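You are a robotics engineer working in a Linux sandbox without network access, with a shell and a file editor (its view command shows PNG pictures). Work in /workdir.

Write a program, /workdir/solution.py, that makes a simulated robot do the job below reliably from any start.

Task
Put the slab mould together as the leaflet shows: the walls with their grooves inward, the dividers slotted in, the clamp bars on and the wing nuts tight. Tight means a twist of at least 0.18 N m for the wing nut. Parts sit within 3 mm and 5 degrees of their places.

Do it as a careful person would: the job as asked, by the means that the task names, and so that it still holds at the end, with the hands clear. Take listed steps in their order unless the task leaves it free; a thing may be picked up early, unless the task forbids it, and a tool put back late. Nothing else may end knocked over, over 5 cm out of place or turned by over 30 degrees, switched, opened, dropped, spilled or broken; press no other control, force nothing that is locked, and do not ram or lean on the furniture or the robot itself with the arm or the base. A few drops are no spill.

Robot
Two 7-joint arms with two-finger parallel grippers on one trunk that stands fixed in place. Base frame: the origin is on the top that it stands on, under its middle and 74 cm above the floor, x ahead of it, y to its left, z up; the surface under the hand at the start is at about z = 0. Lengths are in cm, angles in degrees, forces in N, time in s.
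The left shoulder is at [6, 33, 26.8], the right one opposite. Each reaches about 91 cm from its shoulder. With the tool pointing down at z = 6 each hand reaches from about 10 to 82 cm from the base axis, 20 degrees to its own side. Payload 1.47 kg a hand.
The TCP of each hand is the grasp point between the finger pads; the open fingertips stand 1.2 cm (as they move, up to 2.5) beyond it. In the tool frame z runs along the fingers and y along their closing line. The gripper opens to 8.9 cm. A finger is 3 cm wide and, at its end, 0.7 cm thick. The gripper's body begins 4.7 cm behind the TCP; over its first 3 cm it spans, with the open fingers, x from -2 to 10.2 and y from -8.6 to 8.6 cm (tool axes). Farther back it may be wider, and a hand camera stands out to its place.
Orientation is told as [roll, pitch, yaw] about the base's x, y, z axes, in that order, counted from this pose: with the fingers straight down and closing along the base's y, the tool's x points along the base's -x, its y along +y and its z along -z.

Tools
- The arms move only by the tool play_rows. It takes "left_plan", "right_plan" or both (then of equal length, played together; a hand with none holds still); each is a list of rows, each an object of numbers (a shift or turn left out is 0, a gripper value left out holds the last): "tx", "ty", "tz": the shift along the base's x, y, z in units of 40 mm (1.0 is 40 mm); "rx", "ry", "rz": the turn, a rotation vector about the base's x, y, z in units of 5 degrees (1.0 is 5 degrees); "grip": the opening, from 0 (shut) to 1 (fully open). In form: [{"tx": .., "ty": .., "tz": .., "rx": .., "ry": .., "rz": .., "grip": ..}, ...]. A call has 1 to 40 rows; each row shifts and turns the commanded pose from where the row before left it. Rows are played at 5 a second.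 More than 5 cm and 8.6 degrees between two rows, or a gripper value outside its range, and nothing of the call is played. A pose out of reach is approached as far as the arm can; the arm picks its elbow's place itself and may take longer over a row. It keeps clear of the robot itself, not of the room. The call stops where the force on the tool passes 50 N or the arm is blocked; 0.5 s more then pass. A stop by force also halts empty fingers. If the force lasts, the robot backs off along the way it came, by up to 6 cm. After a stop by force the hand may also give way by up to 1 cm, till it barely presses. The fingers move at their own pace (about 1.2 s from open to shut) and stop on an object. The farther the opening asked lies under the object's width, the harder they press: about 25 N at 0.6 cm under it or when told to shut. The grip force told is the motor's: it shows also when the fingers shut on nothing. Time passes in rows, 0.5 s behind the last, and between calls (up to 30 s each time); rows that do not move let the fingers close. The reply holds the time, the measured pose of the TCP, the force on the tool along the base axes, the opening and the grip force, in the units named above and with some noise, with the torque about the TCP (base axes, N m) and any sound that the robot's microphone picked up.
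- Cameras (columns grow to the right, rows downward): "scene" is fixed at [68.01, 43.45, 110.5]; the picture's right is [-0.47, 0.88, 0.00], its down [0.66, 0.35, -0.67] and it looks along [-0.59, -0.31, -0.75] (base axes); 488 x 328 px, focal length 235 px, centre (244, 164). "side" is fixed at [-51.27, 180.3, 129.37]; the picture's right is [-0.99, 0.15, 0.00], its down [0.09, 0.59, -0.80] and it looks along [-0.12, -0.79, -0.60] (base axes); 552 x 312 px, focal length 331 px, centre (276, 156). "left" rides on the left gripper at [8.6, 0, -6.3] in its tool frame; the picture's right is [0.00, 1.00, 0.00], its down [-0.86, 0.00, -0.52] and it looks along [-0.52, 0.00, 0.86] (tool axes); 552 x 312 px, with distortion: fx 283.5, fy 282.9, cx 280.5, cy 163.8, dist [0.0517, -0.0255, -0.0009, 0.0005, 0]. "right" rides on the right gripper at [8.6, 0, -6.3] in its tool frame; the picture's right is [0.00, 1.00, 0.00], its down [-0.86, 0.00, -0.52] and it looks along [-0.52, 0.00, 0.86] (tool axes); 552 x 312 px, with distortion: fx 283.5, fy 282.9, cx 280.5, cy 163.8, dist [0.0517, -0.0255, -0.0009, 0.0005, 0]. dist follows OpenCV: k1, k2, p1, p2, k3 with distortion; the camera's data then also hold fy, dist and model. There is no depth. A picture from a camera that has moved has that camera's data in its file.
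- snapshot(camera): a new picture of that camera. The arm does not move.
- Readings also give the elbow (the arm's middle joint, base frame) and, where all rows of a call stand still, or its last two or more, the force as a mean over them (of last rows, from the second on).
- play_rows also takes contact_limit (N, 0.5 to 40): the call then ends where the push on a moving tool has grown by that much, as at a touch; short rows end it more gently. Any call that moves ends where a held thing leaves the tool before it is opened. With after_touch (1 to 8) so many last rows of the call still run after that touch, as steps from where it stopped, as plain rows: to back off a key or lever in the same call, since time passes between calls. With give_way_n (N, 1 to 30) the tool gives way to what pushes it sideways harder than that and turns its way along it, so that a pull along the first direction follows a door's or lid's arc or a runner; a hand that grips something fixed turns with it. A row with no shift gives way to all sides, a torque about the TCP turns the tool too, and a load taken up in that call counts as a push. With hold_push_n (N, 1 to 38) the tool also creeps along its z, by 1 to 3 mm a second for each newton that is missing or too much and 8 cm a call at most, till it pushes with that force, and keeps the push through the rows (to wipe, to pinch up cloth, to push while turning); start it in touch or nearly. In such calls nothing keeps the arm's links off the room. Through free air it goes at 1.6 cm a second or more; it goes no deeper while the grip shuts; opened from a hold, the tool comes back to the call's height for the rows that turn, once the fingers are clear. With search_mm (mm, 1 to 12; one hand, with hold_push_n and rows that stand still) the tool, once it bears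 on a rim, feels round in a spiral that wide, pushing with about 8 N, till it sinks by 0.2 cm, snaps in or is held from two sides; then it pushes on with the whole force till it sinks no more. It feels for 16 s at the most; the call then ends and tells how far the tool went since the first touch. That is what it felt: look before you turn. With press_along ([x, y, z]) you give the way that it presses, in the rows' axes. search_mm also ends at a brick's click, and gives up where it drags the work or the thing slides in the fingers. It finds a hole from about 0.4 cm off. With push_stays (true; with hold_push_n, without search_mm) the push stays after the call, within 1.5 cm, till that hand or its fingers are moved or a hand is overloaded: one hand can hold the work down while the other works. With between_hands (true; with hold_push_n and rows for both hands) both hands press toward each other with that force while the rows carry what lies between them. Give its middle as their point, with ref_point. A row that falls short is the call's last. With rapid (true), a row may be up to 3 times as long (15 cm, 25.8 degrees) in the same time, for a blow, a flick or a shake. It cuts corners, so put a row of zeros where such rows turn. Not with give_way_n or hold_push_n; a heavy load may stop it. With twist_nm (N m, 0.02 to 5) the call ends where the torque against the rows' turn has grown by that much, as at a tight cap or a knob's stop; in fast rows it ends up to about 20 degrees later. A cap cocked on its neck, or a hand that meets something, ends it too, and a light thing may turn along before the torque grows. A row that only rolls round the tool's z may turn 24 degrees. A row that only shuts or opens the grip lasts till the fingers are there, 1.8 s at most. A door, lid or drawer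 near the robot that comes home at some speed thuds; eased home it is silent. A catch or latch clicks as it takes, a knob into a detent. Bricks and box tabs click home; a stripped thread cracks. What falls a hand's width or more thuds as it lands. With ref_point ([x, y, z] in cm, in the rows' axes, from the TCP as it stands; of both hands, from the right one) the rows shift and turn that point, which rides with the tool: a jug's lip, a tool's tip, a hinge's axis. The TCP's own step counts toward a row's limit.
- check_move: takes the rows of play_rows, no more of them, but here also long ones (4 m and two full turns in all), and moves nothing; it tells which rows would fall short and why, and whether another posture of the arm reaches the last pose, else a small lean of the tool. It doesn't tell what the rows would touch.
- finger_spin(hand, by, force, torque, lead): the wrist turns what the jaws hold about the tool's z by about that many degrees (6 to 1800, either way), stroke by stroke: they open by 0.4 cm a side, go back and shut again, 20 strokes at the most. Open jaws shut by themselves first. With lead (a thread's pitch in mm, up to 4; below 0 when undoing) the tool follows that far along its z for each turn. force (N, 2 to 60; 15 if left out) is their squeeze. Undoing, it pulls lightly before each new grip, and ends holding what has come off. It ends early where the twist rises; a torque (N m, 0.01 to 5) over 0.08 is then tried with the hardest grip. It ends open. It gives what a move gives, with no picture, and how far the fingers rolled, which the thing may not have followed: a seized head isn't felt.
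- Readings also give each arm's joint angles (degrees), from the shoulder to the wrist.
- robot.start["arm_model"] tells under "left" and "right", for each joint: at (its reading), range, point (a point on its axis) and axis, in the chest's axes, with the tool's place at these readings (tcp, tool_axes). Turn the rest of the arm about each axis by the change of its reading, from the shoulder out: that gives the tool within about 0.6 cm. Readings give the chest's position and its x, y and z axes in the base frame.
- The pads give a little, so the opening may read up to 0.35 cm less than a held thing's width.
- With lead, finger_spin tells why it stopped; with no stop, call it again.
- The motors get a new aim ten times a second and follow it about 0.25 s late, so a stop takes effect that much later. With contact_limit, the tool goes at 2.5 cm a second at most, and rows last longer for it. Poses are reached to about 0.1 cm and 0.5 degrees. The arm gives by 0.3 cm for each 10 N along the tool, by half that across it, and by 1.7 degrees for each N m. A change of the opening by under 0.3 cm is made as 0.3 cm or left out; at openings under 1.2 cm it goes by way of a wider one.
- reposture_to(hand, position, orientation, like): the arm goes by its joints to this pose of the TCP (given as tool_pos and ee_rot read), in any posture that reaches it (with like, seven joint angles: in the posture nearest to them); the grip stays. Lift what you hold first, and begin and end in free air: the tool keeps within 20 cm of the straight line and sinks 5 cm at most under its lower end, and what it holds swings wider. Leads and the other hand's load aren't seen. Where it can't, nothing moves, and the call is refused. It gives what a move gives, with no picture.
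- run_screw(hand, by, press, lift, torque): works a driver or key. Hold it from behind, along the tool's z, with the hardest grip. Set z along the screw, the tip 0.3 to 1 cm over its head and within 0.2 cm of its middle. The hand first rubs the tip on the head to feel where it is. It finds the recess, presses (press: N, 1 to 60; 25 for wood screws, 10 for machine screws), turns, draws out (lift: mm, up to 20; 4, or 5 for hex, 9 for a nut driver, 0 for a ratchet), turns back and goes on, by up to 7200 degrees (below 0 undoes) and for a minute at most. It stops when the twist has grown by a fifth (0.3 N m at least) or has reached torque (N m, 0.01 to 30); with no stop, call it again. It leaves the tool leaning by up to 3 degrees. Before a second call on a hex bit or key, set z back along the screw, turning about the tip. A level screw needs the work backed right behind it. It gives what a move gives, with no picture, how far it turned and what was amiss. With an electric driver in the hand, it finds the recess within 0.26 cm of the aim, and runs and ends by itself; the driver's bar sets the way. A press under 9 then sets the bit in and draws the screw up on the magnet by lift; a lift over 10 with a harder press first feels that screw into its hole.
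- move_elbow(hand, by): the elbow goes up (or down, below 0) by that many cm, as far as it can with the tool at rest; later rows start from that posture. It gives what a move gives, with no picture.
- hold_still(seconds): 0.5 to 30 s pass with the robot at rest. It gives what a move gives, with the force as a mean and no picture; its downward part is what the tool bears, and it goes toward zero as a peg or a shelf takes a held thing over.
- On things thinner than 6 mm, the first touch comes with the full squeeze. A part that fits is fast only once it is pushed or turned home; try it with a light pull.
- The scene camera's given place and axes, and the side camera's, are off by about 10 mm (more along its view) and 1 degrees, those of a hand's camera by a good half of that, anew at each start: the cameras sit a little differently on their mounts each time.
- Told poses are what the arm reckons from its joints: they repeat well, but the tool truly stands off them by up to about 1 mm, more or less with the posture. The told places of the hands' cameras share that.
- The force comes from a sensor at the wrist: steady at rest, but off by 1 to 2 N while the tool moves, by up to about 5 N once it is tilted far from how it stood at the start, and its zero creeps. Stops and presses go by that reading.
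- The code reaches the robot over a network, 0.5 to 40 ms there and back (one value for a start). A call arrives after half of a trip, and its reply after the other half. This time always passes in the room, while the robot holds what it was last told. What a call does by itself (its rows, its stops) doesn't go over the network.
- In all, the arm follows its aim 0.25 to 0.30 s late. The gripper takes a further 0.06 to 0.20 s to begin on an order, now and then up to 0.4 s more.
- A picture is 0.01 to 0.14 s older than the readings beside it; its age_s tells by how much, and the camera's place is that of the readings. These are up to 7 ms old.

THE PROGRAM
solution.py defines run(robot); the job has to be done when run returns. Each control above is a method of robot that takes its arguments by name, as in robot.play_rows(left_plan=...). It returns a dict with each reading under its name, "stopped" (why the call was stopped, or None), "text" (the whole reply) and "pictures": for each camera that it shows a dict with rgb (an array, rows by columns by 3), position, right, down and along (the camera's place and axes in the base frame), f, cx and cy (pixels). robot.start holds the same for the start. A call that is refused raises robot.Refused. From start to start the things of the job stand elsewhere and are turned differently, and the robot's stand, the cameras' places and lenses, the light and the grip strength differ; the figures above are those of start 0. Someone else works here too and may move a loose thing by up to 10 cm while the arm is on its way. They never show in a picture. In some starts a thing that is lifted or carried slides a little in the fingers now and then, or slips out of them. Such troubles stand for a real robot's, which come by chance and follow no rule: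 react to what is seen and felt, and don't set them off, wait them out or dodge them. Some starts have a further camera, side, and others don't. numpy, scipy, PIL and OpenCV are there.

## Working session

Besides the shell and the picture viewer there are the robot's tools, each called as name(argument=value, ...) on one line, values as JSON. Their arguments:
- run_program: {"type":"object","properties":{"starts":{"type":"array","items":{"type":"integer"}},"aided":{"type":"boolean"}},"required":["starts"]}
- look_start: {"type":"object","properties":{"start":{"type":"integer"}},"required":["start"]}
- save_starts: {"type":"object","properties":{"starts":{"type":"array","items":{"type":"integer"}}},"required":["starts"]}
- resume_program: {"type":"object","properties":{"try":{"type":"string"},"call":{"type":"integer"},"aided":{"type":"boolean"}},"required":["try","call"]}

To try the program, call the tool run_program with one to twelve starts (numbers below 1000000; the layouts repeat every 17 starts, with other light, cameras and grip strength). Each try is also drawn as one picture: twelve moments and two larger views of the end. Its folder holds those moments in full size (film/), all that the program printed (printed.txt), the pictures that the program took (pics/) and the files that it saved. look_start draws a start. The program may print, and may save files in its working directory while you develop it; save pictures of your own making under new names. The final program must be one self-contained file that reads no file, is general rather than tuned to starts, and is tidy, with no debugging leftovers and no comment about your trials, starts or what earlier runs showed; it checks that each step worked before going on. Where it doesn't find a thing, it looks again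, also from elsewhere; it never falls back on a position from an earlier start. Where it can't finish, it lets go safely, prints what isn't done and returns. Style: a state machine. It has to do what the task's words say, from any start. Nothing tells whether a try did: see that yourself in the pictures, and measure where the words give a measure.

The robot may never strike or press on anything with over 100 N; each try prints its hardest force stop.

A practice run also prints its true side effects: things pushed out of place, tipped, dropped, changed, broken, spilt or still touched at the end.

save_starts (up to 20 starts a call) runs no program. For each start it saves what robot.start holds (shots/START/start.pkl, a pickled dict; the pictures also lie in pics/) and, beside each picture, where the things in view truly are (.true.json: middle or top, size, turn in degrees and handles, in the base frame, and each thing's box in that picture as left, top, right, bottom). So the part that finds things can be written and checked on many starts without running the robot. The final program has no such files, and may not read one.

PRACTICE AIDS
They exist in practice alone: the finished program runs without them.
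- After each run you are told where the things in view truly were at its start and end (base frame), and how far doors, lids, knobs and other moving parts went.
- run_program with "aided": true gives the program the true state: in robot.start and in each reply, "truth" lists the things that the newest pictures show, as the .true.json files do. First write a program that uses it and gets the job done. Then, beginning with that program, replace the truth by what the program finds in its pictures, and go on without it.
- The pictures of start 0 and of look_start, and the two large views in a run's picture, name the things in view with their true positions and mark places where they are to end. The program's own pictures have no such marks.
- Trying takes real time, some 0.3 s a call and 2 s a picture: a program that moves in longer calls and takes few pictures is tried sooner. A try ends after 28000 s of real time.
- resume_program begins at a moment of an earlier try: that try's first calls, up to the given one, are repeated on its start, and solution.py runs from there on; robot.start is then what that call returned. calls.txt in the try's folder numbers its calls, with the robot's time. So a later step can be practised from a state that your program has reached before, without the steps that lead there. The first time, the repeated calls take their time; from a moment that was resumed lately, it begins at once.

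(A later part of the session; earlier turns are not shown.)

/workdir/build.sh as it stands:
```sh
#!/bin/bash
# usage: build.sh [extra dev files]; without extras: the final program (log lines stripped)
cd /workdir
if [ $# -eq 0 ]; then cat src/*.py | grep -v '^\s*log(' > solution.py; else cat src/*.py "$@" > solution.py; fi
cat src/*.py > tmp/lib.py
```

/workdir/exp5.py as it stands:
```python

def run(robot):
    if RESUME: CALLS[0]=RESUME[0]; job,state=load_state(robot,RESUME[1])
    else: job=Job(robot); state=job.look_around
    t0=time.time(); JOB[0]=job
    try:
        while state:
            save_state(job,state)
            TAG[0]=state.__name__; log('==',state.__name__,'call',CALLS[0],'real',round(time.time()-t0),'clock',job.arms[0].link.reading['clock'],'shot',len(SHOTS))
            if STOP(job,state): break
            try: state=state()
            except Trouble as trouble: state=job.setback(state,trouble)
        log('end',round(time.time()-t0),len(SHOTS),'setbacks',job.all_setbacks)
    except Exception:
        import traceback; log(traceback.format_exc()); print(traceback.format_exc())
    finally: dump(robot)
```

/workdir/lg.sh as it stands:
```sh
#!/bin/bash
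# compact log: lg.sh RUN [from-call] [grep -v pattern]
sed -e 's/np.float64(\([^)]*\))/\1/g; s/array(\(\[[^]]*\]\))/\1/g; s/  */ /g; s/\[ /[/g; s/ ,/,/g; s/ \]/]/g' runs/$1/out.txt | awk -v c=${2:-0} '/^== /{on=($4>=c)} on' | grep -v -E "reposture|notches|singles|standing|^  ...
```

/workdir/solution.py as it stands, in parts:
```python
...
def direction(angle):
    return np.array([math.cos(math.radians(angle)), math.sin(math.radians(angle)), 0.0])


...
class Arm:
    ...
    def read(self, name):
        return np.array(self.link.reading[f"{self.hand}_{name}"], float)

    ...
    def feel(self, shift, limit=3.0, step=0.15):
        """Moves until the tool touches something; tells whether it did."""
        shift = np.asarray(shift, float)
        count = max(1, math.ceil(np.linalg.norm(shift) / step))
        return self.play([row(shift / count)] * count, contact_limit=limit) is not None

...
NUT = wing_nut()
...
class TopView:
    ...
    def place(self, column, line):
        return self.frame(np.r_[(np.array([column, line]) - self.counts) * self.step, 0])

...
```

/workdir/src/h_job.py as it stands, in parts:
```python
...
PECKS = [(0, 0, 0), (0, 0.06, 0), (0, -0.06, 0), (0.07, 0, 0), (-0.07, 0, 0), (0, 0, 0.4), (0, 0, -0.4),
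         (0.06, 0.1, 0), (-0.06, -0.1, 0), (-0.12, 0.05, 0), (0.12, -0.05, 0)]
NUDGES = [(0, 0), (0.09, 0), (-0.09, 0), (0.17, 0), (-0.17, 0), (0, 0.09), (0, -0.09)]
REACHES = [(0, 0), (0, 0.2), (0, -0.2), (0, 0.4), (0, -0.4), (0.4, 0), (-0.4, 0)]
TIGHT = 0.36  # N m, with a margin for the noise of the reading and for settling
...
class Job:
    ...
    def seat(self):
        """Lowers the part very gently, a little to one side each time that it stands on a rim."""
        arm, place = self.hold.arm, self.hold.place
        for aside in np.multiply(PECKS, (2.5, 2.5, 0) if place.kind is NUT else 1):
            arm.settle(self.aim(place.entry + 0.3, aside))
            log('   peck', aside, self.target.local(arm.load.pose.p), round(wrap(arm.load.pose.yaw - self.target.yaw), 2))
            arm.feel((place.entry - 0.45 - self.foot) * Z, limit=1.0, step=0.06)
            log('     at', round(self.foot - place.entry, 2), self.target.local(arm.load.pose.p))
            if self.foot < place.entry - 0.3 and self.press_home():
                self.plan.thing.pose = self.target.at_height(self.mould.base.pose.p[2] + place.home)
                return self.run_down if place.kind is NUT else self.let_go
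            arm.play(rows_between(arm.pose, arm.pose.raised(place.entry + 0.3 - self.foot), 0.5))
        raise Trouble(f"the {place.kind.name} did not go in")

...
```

```bash
cd /workdir; for f in f_nuts f_strays; do cat src/$f.py; done; W=200 ./lg.sh 021_start2 0 "mould q" | head -70
```

```text
# ---------------------------------------------------------------- finding wing nuts

def goldness(colours):
    red, green, blue = np.moveaxis(colours, -1, 0)
    return np.clip(((np.minimum(red, green) - blue) / (np.maximum(red, green) + 8) - 0.2) / 0.2, 0, 1)


def nearest_views(views, point, blockers, count):
    """The nearest views that show a point."""
    showing = [view for view in views if view.within(view.project(point), 10)
               and not (blockers + view.robot_boxes).hide(point[None], view.pose.p)[0]]
    return sorted(showing, key=lambda view: np.linalg.norm(point - view.pose.p))[:count]


class NutSight:
    """The brass-coloured patches around a point in some views, to be compared with a wing nut's silhouette."""

    SIDE, PITCH = 40, 0.17

    def __init__(self, views, point, blockers):
        self.views = nearest_views(views, point, blockers, 6)
        grid = np.stack(np.meshgrid(*[np.arange(self.SIDE) - (self.SIDE - 1) / 2] * 2), -1)
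        self.frames, gold, trust = [], [], []
        for view in self.views:
            distance = view.pose.local(point)[2]
            centre, scale = view.project(point), self.PITCH * view.focal[0] / distance
            pixels = centre + scale * grid
            self.frames.append((centre, scale))
            gold.append(sample(goldness(view.colours(0.4)), pixels))
            glare = cv2.dilate((view.rgb[..., :2].min(2) > 235) * np.float32(1), np.ones((3, 3)))
            clear = (0.3 * view.free_mask() + 0.7 * view.free_mask(blockers)) * (1 - glare)
            trust.append(sample(clear, pixels) * min(1, 25 / distance))
        self.gold, self.trust = np.array(gold), np.array(trust)

    def silhouettes(self, pose):
        images = np.zeros((len(self.views), 3 * self.SIDE, 3 * self.SIDE), np.float32)
        corners = pose(NUT_PIECES)
        for image, view, (centre, scale) in zip(images, self.views, self.frames):
            for piece in ((view.project(corners) - centre) / scale + self.SIDE / 2) * 3 - 0.5:
                cv2.fillConvexPoly(image, cv2.convexHull((16 * piece).round().astype(np.int32)), 1.0, shift=4)
        return np.array([cv2.resize(image, None, fx=1 / 3, fy=1 / 3, interpolation=cv2.INTER_AREA) for image in images])

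    def weighed(self, images, blur):
        return np.ravel([cv2.GaussianBlur(image, (0, 0), blur) for image in images * self.trust])

    def misfit(self, pose, blur):
        return self.weighed(self.silhouettes(pose) - self.gold, blur)

    def quality(self, pose):
        """Overlap of the silhouettes and the brass colour in and around them."""
        shapes = self.silhouettes(pose)
        near = np.array([cv2.dilate(shape, np.ones((9, 9))) for shape in shapes]) * self.trust
        return float((np.minimum(shapes, self.gold) * near).sum() / max((np.maximum(shapes, self.gold) * near).sum(), 1))

    def without_rims(self, rates, pose, blur):
        """Takes out of the rates what a soft picture could mimic: it makes the brass look thinner."""
        rims = np.array([shape - cv2.erode(shape, None) for shape in self.silhouettes(pose)])
        for alone in np.eye(len(rims), dtype=np.float32):
            rim = self.weighed(rims * alone[:, None, None], blur)
            rates = rates - np.outer(rim, rim @ rates) / (rim @ rim + 1e-3)
        return rates

    def adjust(self, start, doubt, frame=None, blurs=(3, 2, 1.2, 0.8, 0.8, 0.8)):
        """The nut's pose that fits best near a start; the doubt holds 3 shifts and 3 turns in a frame."""
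        probes, total = np.array([0.08] * 3 + [4.0] * 3), np.zeros(6)
        frame = frame or flat(*start(NUT.middle), start.yaw)

        def posed(step):
            return frame @ Pose(step[:3], spin(step[3:])) @ frame.inv() @ start

        for blur in blurs:
            misfit = self.misfit(posed(total), blur)
            rates = np.array([self.misfit(posed(total + probe), blur) - misfit for probe in np.diag(probes)]).T / probes
            if blur < 1:
                rates = self.without_rims(rates, posed(total), blur)
            stiffness = np.maximum(doubt, 1e-3) ** -2 / blur
            total -= np.linalg.solve(rates.T @ rates + np.diag(stiffness), rates.T @ misfit + stiffness * total)
        return posed(total)

    def locate(self, point, height_doubt=1.0):
        """The nut near a point, however it lies, and how well it fits."""
        def resting(middle, yaw, tilt):
            return Pose(middle, spin(yaw * Z) @ spin(tilt * X)).backed(NUT.height / 2)

        point = self.adjust(resting(point, 0, 115), (1, 1, height_doubt, 0, 0, 0), blurs=(5, 4, 4))(NUT.middle)
        starts = [resting(point, yaw, tilt) for tilt in (115, 0) for yaw in range(0, 360, 20)]
        starts = sorted(starts, key=lambda pose: np.linalg.norm(self.misfit(pose, 1.5)))[:5]
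        pose = max((self.adjust(start, (1, 1, height_doubt, 12, 12, 30)) for start in starts), key=self.quality)
        return self.quality(pose), Thing(NUT, pose)


def find_nuts(views, frame, halves, heights, scenery):
    """Wing nuts that are not yet among the scenery, the plainest first."""
    blockers = joined(thing.boxes for thing in scenery)
    peaks, found = [], []
    for height in heights:
        plan = TopView(views, goldness, frame.at_height(height), halves, 0.25, blockers.above(height))
        blobs = cv2.GaussianBlur(plan.values, (0, 0), 3) - cv2.GaussianBlur(plan.values, (0, 0), 10)
        for _ in range(10):
            _, best, _, at = cv2.minMaxLoc(blobs)
            cv2.circle(blobs, at, 9, 0.0, -1)
            peaks.append((best, plan.place(*at)))

    def is_new(point):
        return all(np.linalg.norm(nut.middle - point) > 2.2 for nut in found + list(scenery) if nut.kind is NUT)

    for strength, point in sorted(peaks, key=lambda each: -each[0])[:12]:
        if strength > 0.12 and is_new(point):
            sight = NutSight(views, point, blockers)
            if len(sight.views) >= 2:
                quality, nut = sight.locate(point)
                log('   nut? %.2f q %.2f' % (strength, quality), point, nut.middle, len(sight.views))
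                if quality > 0.55 and is_new(nut.middle) and blockers.distance(nut.boxes) > -0.5:
                    nut.views = sight.views
                    found.append(nut)
    return found


# ---------------------------------------------------------------- finding parts that have fallen or been moved

def anneal(score, start, spread, rounds=12, count=300):
    """The best pose near a start by a narrowing random search; the spread holds 3 shifts and 3 turns."""
    chance = np.random.default_rng(0)
    mean, root = np.zeros(6), np.diag(np.array(spread, float))
    for _ in range(rounds):
        steps = mean + chance.standard_normal((count, 6)) @ root.T
        steps[0] = mean
        turns = Rotation.from_rotvec(steps[:, 3:], degrees=True).as_matrix()
        scores = score(start(steps[:, :3]), start.R @ turns)
        elite = steps[np.argsort(-scores)[:count // 10]]
        root = np.linalg.cholesky(0.7 * np.cov(elite.T) + 0.3 * root @ root.T + 1e-8 * np.eye(6))
        mean = elite.mean(0)
    return scores.max(), start @ Pose(mean[:3], spin(mean[3:]))


def face_scorer(views, kind, width, depth, blur):
    """Scores poses of a part's middle by how much its upper face, so wide, outshines what lies around it."""
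    feature, inset = tinted(kind.outlines[0].tint[0]), min(2 * blur, width / 2)
    images = [cv2.GaussianBlur(feature(view.colours()), (0, 0), 6 * blur) for view in views]
    masks = [view.free_mask() for view in views]
    edge = [(x, side * width / 2, 0, side) for x in np.linspace(-0.45, 0.45, 9) * kind.length for side in (1, -1)]
    edge += [(side * kind.length / 2, y * width, side, 0) for y in (-0.25, 0, 0.25) for side in (1, -1)]
    edge, outward = (np.c_[half, np.zeros(len(edge))] for half in np.hsplit(np.array(edge), 2))
    probes = np.r_[edge - inset * outward, edge + 2 * blur * outward] + depth / 2 * Z

    def score(centres, axes):
        points = centres[:, None] + probes @ axes.transpose(0, 2, 1)
        total = weight = 0.0
        for view, image, mask in zip(views, images, masks):
            pixels = view.project(points)
            inside, outside = np.hsplit(sample(image, pixels), 2)
            free = np.minimum(*np.hsplit(sample(mask, pixels), 2))
            total, weight = total + free * np.tanh((inside - outside) / 0.3), weight + free
        return (total / (weight + 1)).mean(1)
    return score


ANYHOW = (1.0, 1.0, 1.0, 15.0, 6.0, 4.0)


def find_stray(views, kind, point, radius, scenery):
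    """A part near a point that is not yet among the scenery, however it lies; None if there is none."""
    blockers = joined(thing.boxes for thing in scenery)
    feature, trials = tinted(kind.outlines[0].tint[0]), []
    plans = [TopView(views, feature, flat(*point[:2], height), (radius + 12,) * 2, 0.2) for height in np.arange(1, 13, 1.6)]
    for quarter, width, depth in ((0, kind.width, kind.height), (90, kind.height, kind.width)):
        seeds = [seed for plan in plans
                 for seed in plan.search(strip_pattern(kind.length, 0.85 * width), np.arange(0, 180, 3), 4)]
        seeds = [pose.backed(depth / 2) for _, pose in sorted(seeds, key=lambda seed: -seed[0])]
        seeds = [pose for pose in seeds if all(np.linalg.norm((pose.p - thing.middle)[:2]) > 1 for thing in scenery[1:])]
        rough, fine = (face_scorer(views, kind, width, depth, blur) for blur in (0.4, 0.2))
        for seed in seeds[:10]:
            _, pose = anneal(rough, seed, (1.0, 0.6, 1.0, 20 if width > 2 else 3, 7, 3), 7, 200)
            score, pose = anneal(fine, pose, (0.3, 0.2, 0.3, 8 if width > 2 else 3, 2, 1), 6, 150)
            trials.append((score, (pose @ Pose(R=spin(quarter * X))).backed(kind.height / 2)))
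    found = []
    for score, pose in sorted(trials, key=lambda trial: -trial[0])[:6]:
        thing = Thing(kind, pose)
        fit(views, [Group([thing], ANYHOW, pose.backed(-kind.height / 2))], scenery)
        thing = right_way_round(views, thing, [kind], [X, Y, Z], scenery)
        group = Group([thing], ANYHOW, thing.pose.backed(-kind.height / 2))
        fit(views, [group], scenery, reaches=FINE)
        overlap = -(blockers + BENCH).distance(thing.boxes)
        log('   stray %.2f q %.2f %.2f overlap %.2f' % (score, group.quality, group.ends_quality, overlap), thing.middle, thing.pose.R[2], group.spread)
        if group.found and overlap < 0.35:
            thing.views = views
            found.append((score + group.quality, thing))
    return max(found, key=lambda each: each[0])[1] if found else None


# ---------------------------------------------------------------- following a part whose pose is nearly known

def refit(thing, views, doubt, frame, scenery=()):
    """Moves a part to where the views show it, by the doubt in a frame; tells whether they do."""
    others = [other for other in scenery if other is not thing]
    if thing.kind is NUT:
        sight = NutSight(views, thing.middle, joined(other.boxes for other in others))
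        if not sight.views:
            return False
        pose = sight.adjust(thing.pose, doubt, frame)
        found = sight.quality(pose) > 0.5
        log('   refit nut q %.2f' % sight.quality(pose), len(sight.views), thing.pose.gap(pose))
    else:
        group = Group([Thing(thing.kind, thing.pose)], doubt, frame)
        fit(views, [group], others)
        pose, found = group.things[0].pose, group.found
        log('   refit q %.2f %.2f' % (group.quality, group.ends_quality), group.seen, group.total, group.spread)
    if found:
        thing.pose = pose
    return found


def relocate(thing, view, scenery):
    """Takes a close view of a resting part into account; tells whether the part is still there."""
    if thing.kind is NUT:
        sight = NutSight([view] + thing.views, thing.middle, joined(t.boxes for t in scenery if t is not thing))
        if len(sight.views) > 1:
            before, thing.pose = thing.pose, sight.locate(thing.middle, 0.3)[1].pose
            thing.relabel(before.R)
    return refit(thing, [view], (1, 1, 0.03, 0, 0, 3), thing.stance, scenery)
== tighten call 1183 real 0 clock 2361.9 shot 0
 regrip 62 0.35 ([-0.038, -0.009, -0.067], [-0.217, 0.288, 0.33]) [3. 0.2 0.] 2400.6
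 turned 97.4 True deg 8 [0.3 0.1 0.6] [-0.04 0.01 0.] 0.35 stopped in row 21 (right hand): the torque grew by the amount asked; the commanded pose is now the measured one
 turned 3.6 False deg 11 [0.3 -0.2 0.9] [-0.02 0.23 0.19] 0.35 
 twist 0.18 0.01
 turned 3.8 False deg 15 [0.4 -0.1 0.2] [0. 0.16 0.2] 0.35 
 twist 0.19 0.01
 turned 3.9 False deg 19 [0.3 -0.2 0.2] [-0.03 0.04 0.32] 0.4 
 twist 0.15 0.01
 turned 3.9 False deg 23 [1. -0.3 0.4] [-0.01 0.16 0.32] 0.4 
 twist 0.207 0.01
 turned 3.3 False deg 26 [0. -0.3 0.1] [-0.01 -0.11 0.44] 0.4 
 twist 0.222 0.01
 turned 3.7 False deg 30 [1.1 -0.3 -0.2] [-0.03 0.06 0.41] 0.4 
 twist 0.26 0.01
 regrip 3 0.35 ([-0.058, 0.061, 0.08], [0.227, 0.22, 0.1]) [1.3 -1.4 -0.2] 2435.5
 turned 3.0 False deg 33 [1.8 -2.1 -0.2] [-0.12 -0.16 0.49] 0.4 
 twist 0.297 0.01
 turned 3.5 False deg 36 [1.2 -3.6 0.1] [-0.26 -0.26 0.57] 0.4 
 twist 0.363 0.01
== choose call 1250 real 144 clock 2449.6 shot 1
== tighten call 1250 real 144 clock 2449.6 shot 1
 regrip 92 0.35 ([0.084, 0.054, 0.03], [0.108, -0.168, -0.103]) [-1.7 -0.8 -0.8] 2489.8
 turned 78.5 True deg -11 [0.6 0.3 -1.1] [-0.07 0.09 -0.02] 0.35 stopped in row 17 (left hand): the torque grew by the amount asked; the commanded pose is now the measured one
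 turned 3.4 False deg -8 [0.2 0.2 -1.3] [-0.03 0.03 0.16] 0.35 
 twist 0.15 0.01
 turned 4.1 False deg -4 [1.2 0.6 -1.2] [-0.03 0.06 0.26] 0.35 
 twist 0.088 0.01
 turned 3.8 False deg -0 [0.6 0. -1.1] [0.04 -0.04 0.29] 0.35 
 twist 0.118 0.01
 regrip 2 0.35 ([0.004, 0.074, -0.045], [0.084, 0.054, 0.4]) [1. -0.8 -0.8] 2511.4
 turned 3.2 False deg 3 [1.5 -2.6 -1.2] [0. -0.04 0.23] 0.4 
 twist 0.22 0.01
 turned 4.1 False deg 7 [1.3 -2.1 -1.] [-0.02 -0.14 0.4] 0.4 
 twist 0.222 0.01
 turned 3.4 False deg 11 [1.8 -2. -1.2] [-0.1 -0.03 0.46] 0.4 
 twist 0.253 0.01
 turned 3.5 False deg 14 [1.8 -2.4 -1.3] [-0.12 0.09 0.5] 0.4 
 twist 0.282 0.01
 turned 3.5 False deg 18 [2. -2.7 -1.3] [-0.13 0.05 0.58] 0.4 
 twist 0.317 0.01
 turned 3.4 False deg 21 [1.7 -3.4 -1.2] [-0.12 0.07 0.61] 0.45 
 twist 0.407 0.01
== choose call 1324 real 303 clock 2543.3 shot 2
== tighten call 1324 real 303 clock 2543.3 shot 2
 regrip 92 0.35 ([-0.001, -0.015, -0.025], [-0.18, -0.312, -0.223]) [-0.3 0.6 -0.3] 2582.8
 turned 74.2 True deg -16 [2.1 -0.2 0.5] [-0.17 0.24 0.02] 0.35 stopped in row 17 (right hand): the torque grew by the amount asked; the commanded pose is now the measured one
 turned 3.5 False deg -12 [1.1 0.3 -0.1] [-0.01 -0.26 0.1] 0.35 
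 twist 0.095 0.005
 turned 4.1 False deg -8 [0.6 0.3 0.6] [-0.17 0.3 0.14] 0.35 
 twist 0.135 0.005
 turned 4.2 False deg -4 [1.2 0.6 -0.2] [-0.05 -0.08 0.13] 0.35 
 twist 0.125 0.005
 turned 3.6 False deg -0 [0.9 -0.3 0.8] [-0.16 0.31 0.18] 0.35 
 twist 0.175 0.005
 regrip 1 0.35 ([-0.001, 0.095, 0.11], [0.021, -0.299, 0.2]) [0.8 -1.4 -0.3] 2597.3
 turned 3.5 False deg 3 [-0.1 -2.4 -0.2] [-0.12 -0.11 0.17] 0.35 
 twist 0.165 0.005
 turned 4.2 False deg 7 [0.3 -2.1 -0.2] [-0.11 -0.28 0.16] 0.35 
 twist 0.155 0.005
 turned 4.0 False deg 11 [0.6 -2.6 -0.2] [-0.14 -0.22 0.17] 0.35 
 twist 0.165 0.005
 turned 4.0 False deg 15 [0.6 -3.2 -0.2] [-0.09 0.24 0.2] 0.35 
 twist 0.195 0.005
 turned 3.8 False deg 19 [0.5 -2.7 -0.5] [-0.12 -0.18 0.17] 0.35 
 twist 0.165 0.005
 turned 4.4 False deg 23 [0. -2.5 -0.2] [-0.18 -0.17 0.21] 0.35 
 twist 0.205 0.005
 turned 3.9 False deg 27 [0. -3.2 -0.3] [-0.06 0.16 0.23] 0.35 
 twist 0.225 0.005
```

```bash
cd /workdir; W=170 ./lg.sh 019_start2 0 "turned|regrip|mould q" | grep -A32 "== line_up" | head -150; ls runs
```

```text
== line_up call 496 real 47 clock 926.4 shot 2
 rest True 0.065 ([0.3, 0.2, 0.8], [0.02, 0.04, 0.01])
 line up ([0.004, -0.028, -0.025], [-0.1, -0.009, 0.019])
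 line up ([-0.013, -0.043, -0.027], [-0.1, -0.009, -0.023])
== seat call 508 real 77 clock 950.4 shot 5
 peck [0. 0. 0.] [0.011 -0.011 1.507] 0.02
 at -0.2 [-0.022 -0.038 0.997]
 peck [0. 0.15 0.] [0.004 0.13 1.437] 0.02
 at -0.09 [0.042 0.106 1.107]
 peck [0. -0.15 0.] [0.017 -0.162 1.497] 0.02
 at -0.11 [0.018 -0.152 1.087]
 peck [0.175 0. 0.] [0.173 0.004 1.527] 0.02
 at -0.22 [0.119 -0.031 0.977]
 peck [-0.175 0. 0.] [-0.168 0.006 1.467] 0.02
 at 0.01 [-0.156 0.035 1.207]
 peck [0. 0. 0.] [0.004 0.02 1.467] 0.02
 at -0.43 [-0.009 -0.009 0.767]
 pressed [0. 0.] -0.04 [[0.408, 0.062, 0.4], [-0.009, 0.011, 0.01]]
== run_down call 532 real 121 clock 985.1 shot 5
 press wing nut [0. 0.009 4.575] -0.009 [0.3 -0.1 0.9]
== choose call 574 real 260 clock 1081.5 shot 5
 plan wing nut [19.867 36.811 0.835] [('left', [0.44, 1.684, -1.072], [-0.164, -0.731, 0.663], 5.7, None, 0), ('right', [0., 0., 3.787], [0., 0., -1.], 0.3, [-9., -11., 8
== hover call 574 real 261 clock 1081.5 shot 5
 refit nut q 0.74 1 ([0.316, 0.176, 0.002], [0., 0., -0.517])
 relocated [20.177 36.994 0.837] [0.316 0.176 0.002] [0. 0. -0.517]
== pick_up call 585 real 278 clock 1107.2 shot 6
 down False ([-0.032, 0.189, 0.207], [-0., 0., 0.409])
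 gripped 0.0 3.542444527115494 ([-0.312, 0.009, -0.163], [0.027, 0.132, 0.167])
 TROUBLE the fingers missed the wing nut
== regroup call 590 real 285 clock 1116.9 shot 6
== choose call 592 real 288 clock 1122.2 shot 6
 plan wing nut [20.177 36.994 0.837] [('left', [0.44, 2.119, 0.364], [-0.164, -0.731, 0.663], 6.8, None, 0), ('right', [0., 0., 3.787], [0., 0., -1.], 0.3, [-9., -11., 8.
== hover call 592 real 289 clock 1122.2 shot 6
--
== line_up call 708 real 491 clock 1369.9 shot 32
 rest True 0.088 ([0.3, 0.5, -0.6], [-0.05, 0.01, 0.01])
 line up ([0.034, 0.001, -0.038], [-0.07, -0.418, -0.034])
 line up ([0.011, -0.004, 0.032], [0., 0., -0.])
== seat call 734 real 528 clock 1402.9 shot 35
 peck [0. 0. 0.] [-0.002 -0.003 1.468] 0.0
 at -0.14 [-0.018 0.008 1.058]
 peck [0. 0.15 0.] [-0.019 0.144 1.518] 0.0
 at -0.43 [0.013 0.121 0.768]
 pressed [0. 0.] 0.06 [[-0.465, -0.651, -0.5], [0.063, -0.033, 0.01]]
== run_down call 741 real 544 clock 1414.5 shot 35
 press wing nut [0.013 0.004 4.573] -0.081 [0. 0.8 -0.6]
== choose call 783 real 674 clock 1509.5 shot 35
 plan wing nut [3.389 19.729 0.718] [('left', [-1.236, 1.452, -1.415], [0.26, -0.683, 0.682], 8.4, None, 0)] [] [25.122 16.976 1.896]
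== hover call 783 real 679 clock 1509.5 shot 35
 refit nut q 0.72 1 ([-0.046, -0.003, -0.], [0., 0., -1.191])
 relocated [3.341 19.706 0.717] [-0.046 -0.003 -0.] [0. 0. -1.191]
== pick_up call 791 real 710 clock 1544.3 shot 36
 down False ([-0.19, 0.06, 0.28], [-0.083, -0.037, -0.14])
 gripped 0.0 3.646879004436241 ([-0.12, 0.07, 0.22], [-0.125, -0.165, -0.082])
 TROUBLE the fingers missed the wing nut
== regroup call 796 real 716 clock 1553.7 shot 36
== choose call 797 real 718 clock 1557.8 shot 36
 plan wing nut [3.341 19.706 0.717] [('left', [-1.838, 2.56, 1.225], [0.414, -0.898, 0.147], 8.9, None, 0)] [] [24.216 16.586 1.896]
== hover call 797 real 723 clock 1557.8 shot 36
 refit nut q 0.62 1 ([1.441, -0.265, -0.007], [0., -0., -4.668])
 relocated [4.769 19.363 0.71] [1.441 -0.265 -0.007] [0. -0. -4.668]
== choose call 802 real 733 clock 1576.2 shot 37
 plan wing nut [4.769 19.363 0.71] [('left', [-0.973, 2.41, 0.746], [0.414, -0.898, 0.147], 8.2, None, 0)] [] [24.138 16.599 1.896]
== hover call 802 real 739 clock 1576.2 shot 37
 refit nut q 0.68 1 ([0.162, 0.059, -0.003], [0., -0., -4.647])
 relocated [4.912 19.347 0.707] [0.162 0.059 -0.003] [0. -0. -4.647]
== pick_up call 805 real 743 clock 1583.9 shot 38
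--
== line_up call 869 real 843 clock 1717.1 shot 45
 rest True 0.217 ([0.2, 0.7, -0.9], [-0.07, 0., 0.02])
 line up ([0.019, 0.007, -0.018], [0.099, 0.01, 0.017])
 line up ([0.014, 0.015, -0.03], [0.099, 0.01, -0.019])
== seat call 882 real 865 clock 1734.6 shot 48
 peck [0. 0. 0.] [0.014 0. 1.49] 0.02
 at -0.11 [-0.041 0.056 1.09]
 peck [0. 0.15 0.] [-0.022 0.144 1.52] 0.02
 at -0.51 [-0.032 0.145 0.69]
 pressed [0. 0.] -0.05 [[-0.457, -0.557, -1.1], [0.081, 0.002, 0.02]]
== run_down call 892 real 882 clock 1749.6 shot 48
 press wing nut [-0.005 -0.008 4.575] 0.005 [0.3 1. -0.7]
== choose call 934 real 1026 clock 1847.0 shot 48
 TROUBLE no way was found to fetch a wing nut
== search_near call 934 real 1030 clock 1847.0 shot 48
 nut? 0.53 q 0.82 [19.561 37.007 0.9] [19.12 37.184 0.707] 4
 nut? 0.29 q 0.82 [20.561 37.257 3.] [19.13 37.189 0.713] 4
 nut? 0.17 q 0.17 [23.561 35.507 8.5] [22.964 36.338 8.112] 4
 nut? 0.15 q 0.12 [23.561 38.507 8.5] [23.192 38.142 8.448] 4
 nut? 0.15 q 0.15 [20.811 44.257 8.5] [20.579 44.243 8.155] 3
 nut? 0.13 q 0.10 [20.811 27.007 8.5] [20.88 27.551 8.42] 3
 find wing nut [19.311 37.257 2.] [([19.12, 37.184, 0.707], [0.157, 0.929, -0.335]), ([19.13, 37.189, 0.713], [0.158, 0.938, -0.309])]
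== choose call 942 real 1041 clock 1862.1 shot 52
 plan wing nut [19.13 37.189 0.713] [('left', [-0.485, 1.861, -0.917], [0.066, -0.767, 0.638], 6.3, None, 0)] [] [25.164 16.984 1.816]
== hover call 942 real 1047 clock 1862.1 shot 52
 TROUBLE the wing nut is not where it was
== search_near call 946 real 1055 clock 1876.1 shot 53
 nut? 0.25 q 0.76 [20.38 36.689 3.] [19.11 37.144 0.677] 4
 nut? 0.18 q 0.09 [23.38 35.439 8.5] [23.468 35.68 8.82] 3
 nut? 0.17 q 0.42 [20.13 38.939 3.] [19.691 37.651 0.978] 4
 nut? 0.15 q 0.07 [22.88 39.939 8.5] [22.752 39.438 8.291] 3
 nut? 0.15 q 0.11 [22.63 30.689 8.5] [21.541 31.62 7.398] 3
 nut? 0.14 q 0.11 [20.63 44.189 8.5] [20.187 42.954 7.317] 2
--
== line_up call 1112 real 1309 clock 2226.8 shot 92
 rest True 0.088 ([0.2, 0.5, -1.3], [-0.03, 0.02, 0.01])
 line up ([-0.056, -0.015, -0.003], [-0.01, 0.1, -0.068])
 line up ([-0.001, -0.008, -0.021], [-0.01, 0.1, -0.065])
== seat call 1133 real 1342 clock 2255.9 shot 95
 peck [0. 0. 0.] [-0.018 0.004 1.471] 0.06
 at -0.04 [0.004 0.022 1.161]
 peck [0. 0.15 0.] [-0.004 0.153 1.491] 0.06
 at -0.47 [0.041 0.098 0.731]
 pressed [0. 0.] 0.02 [[-0.204, -1.086, -1.2], [0.088, -0.028, 0.01]]
== run_down call 1141 real 1359 clock 2267.8 shot 95
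 press wing nut [-0.004 0.004 4.573] -0.09 [0.1 0.9 -0.8]
== choose call 1183 real 1504 clock 2361.9 shot 95
== tighten call 1183 real 1504 clock 2361.9 shot 95
 twist -0.04 0.01
 twist 0.115 0.01
 twist 0.132 0.01
 twist -0.15 0.01
 twist 0.302 0.01
== choose call 1237 real 1655 clock 2450.6 shot 96
== tighten call 1237 real 1655 clock 2450.6 shot 96
 twist 0.01 0.01
 twist 0.1 0.01
 twist 0.107 0.01
 twist -0.103 0.01
 twist 0.165 0.01
 twist 0.088 0.01
 twist -0.05 0.01
 twist 0.118 0.01
 twist 0.122 0.01
 twist -0.15 0.01
 twist 0.102 0.01
 twist 0.04 0.01
002_start0
003_start0
004_start0
005_start0
006_start0
007_start0
008_start0
009_start0
010_start1
010_start13
011_start1
011_start13
012_start1
012_start13
013_start0
014_start0
015_start0
015_start2
016_start0
017_start0
018_start2
019_start2
020_start2
021_start2
```

```bash
cd /workdir; python - <<'P'
import re
s=open('src/h_job.py').read()
s=s.replace('''NUDGES =''','''NUT_PECKS = [np.zeros(3)] + [radius * direction(angle) for radius, step in ((0.13, 60), (0.26, 30))
                             for angle in range(90, 450, step)]
NUDGES =''',1)
s=s.replace('''        for aside in np.multiply(PECKS, (2.5, 2.5, 0) if place.kind is NUT else 1):
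''','''        pecks, limit = (NUT_PECKS, 2.0) if place.kind is NUT else (PECKS, 1.0)
        for aside in pecks:
''')
s=s.replace("arm.feel((place.entry - 0.45 - self.foot) * Z, limit=1.0, step=0.06)","arm.feel((place.entry - 0.45 - self.foot) * Z, limit=limit, step=0.06)")
open('src/h_job.py','w').write(s)
P
./build.sh devlog.py exp5.py exp7.py; tail -3 solution.py
```

```text
    finally: dump(robot)

def STOP(job,state): return state.__name__=='choose'
```

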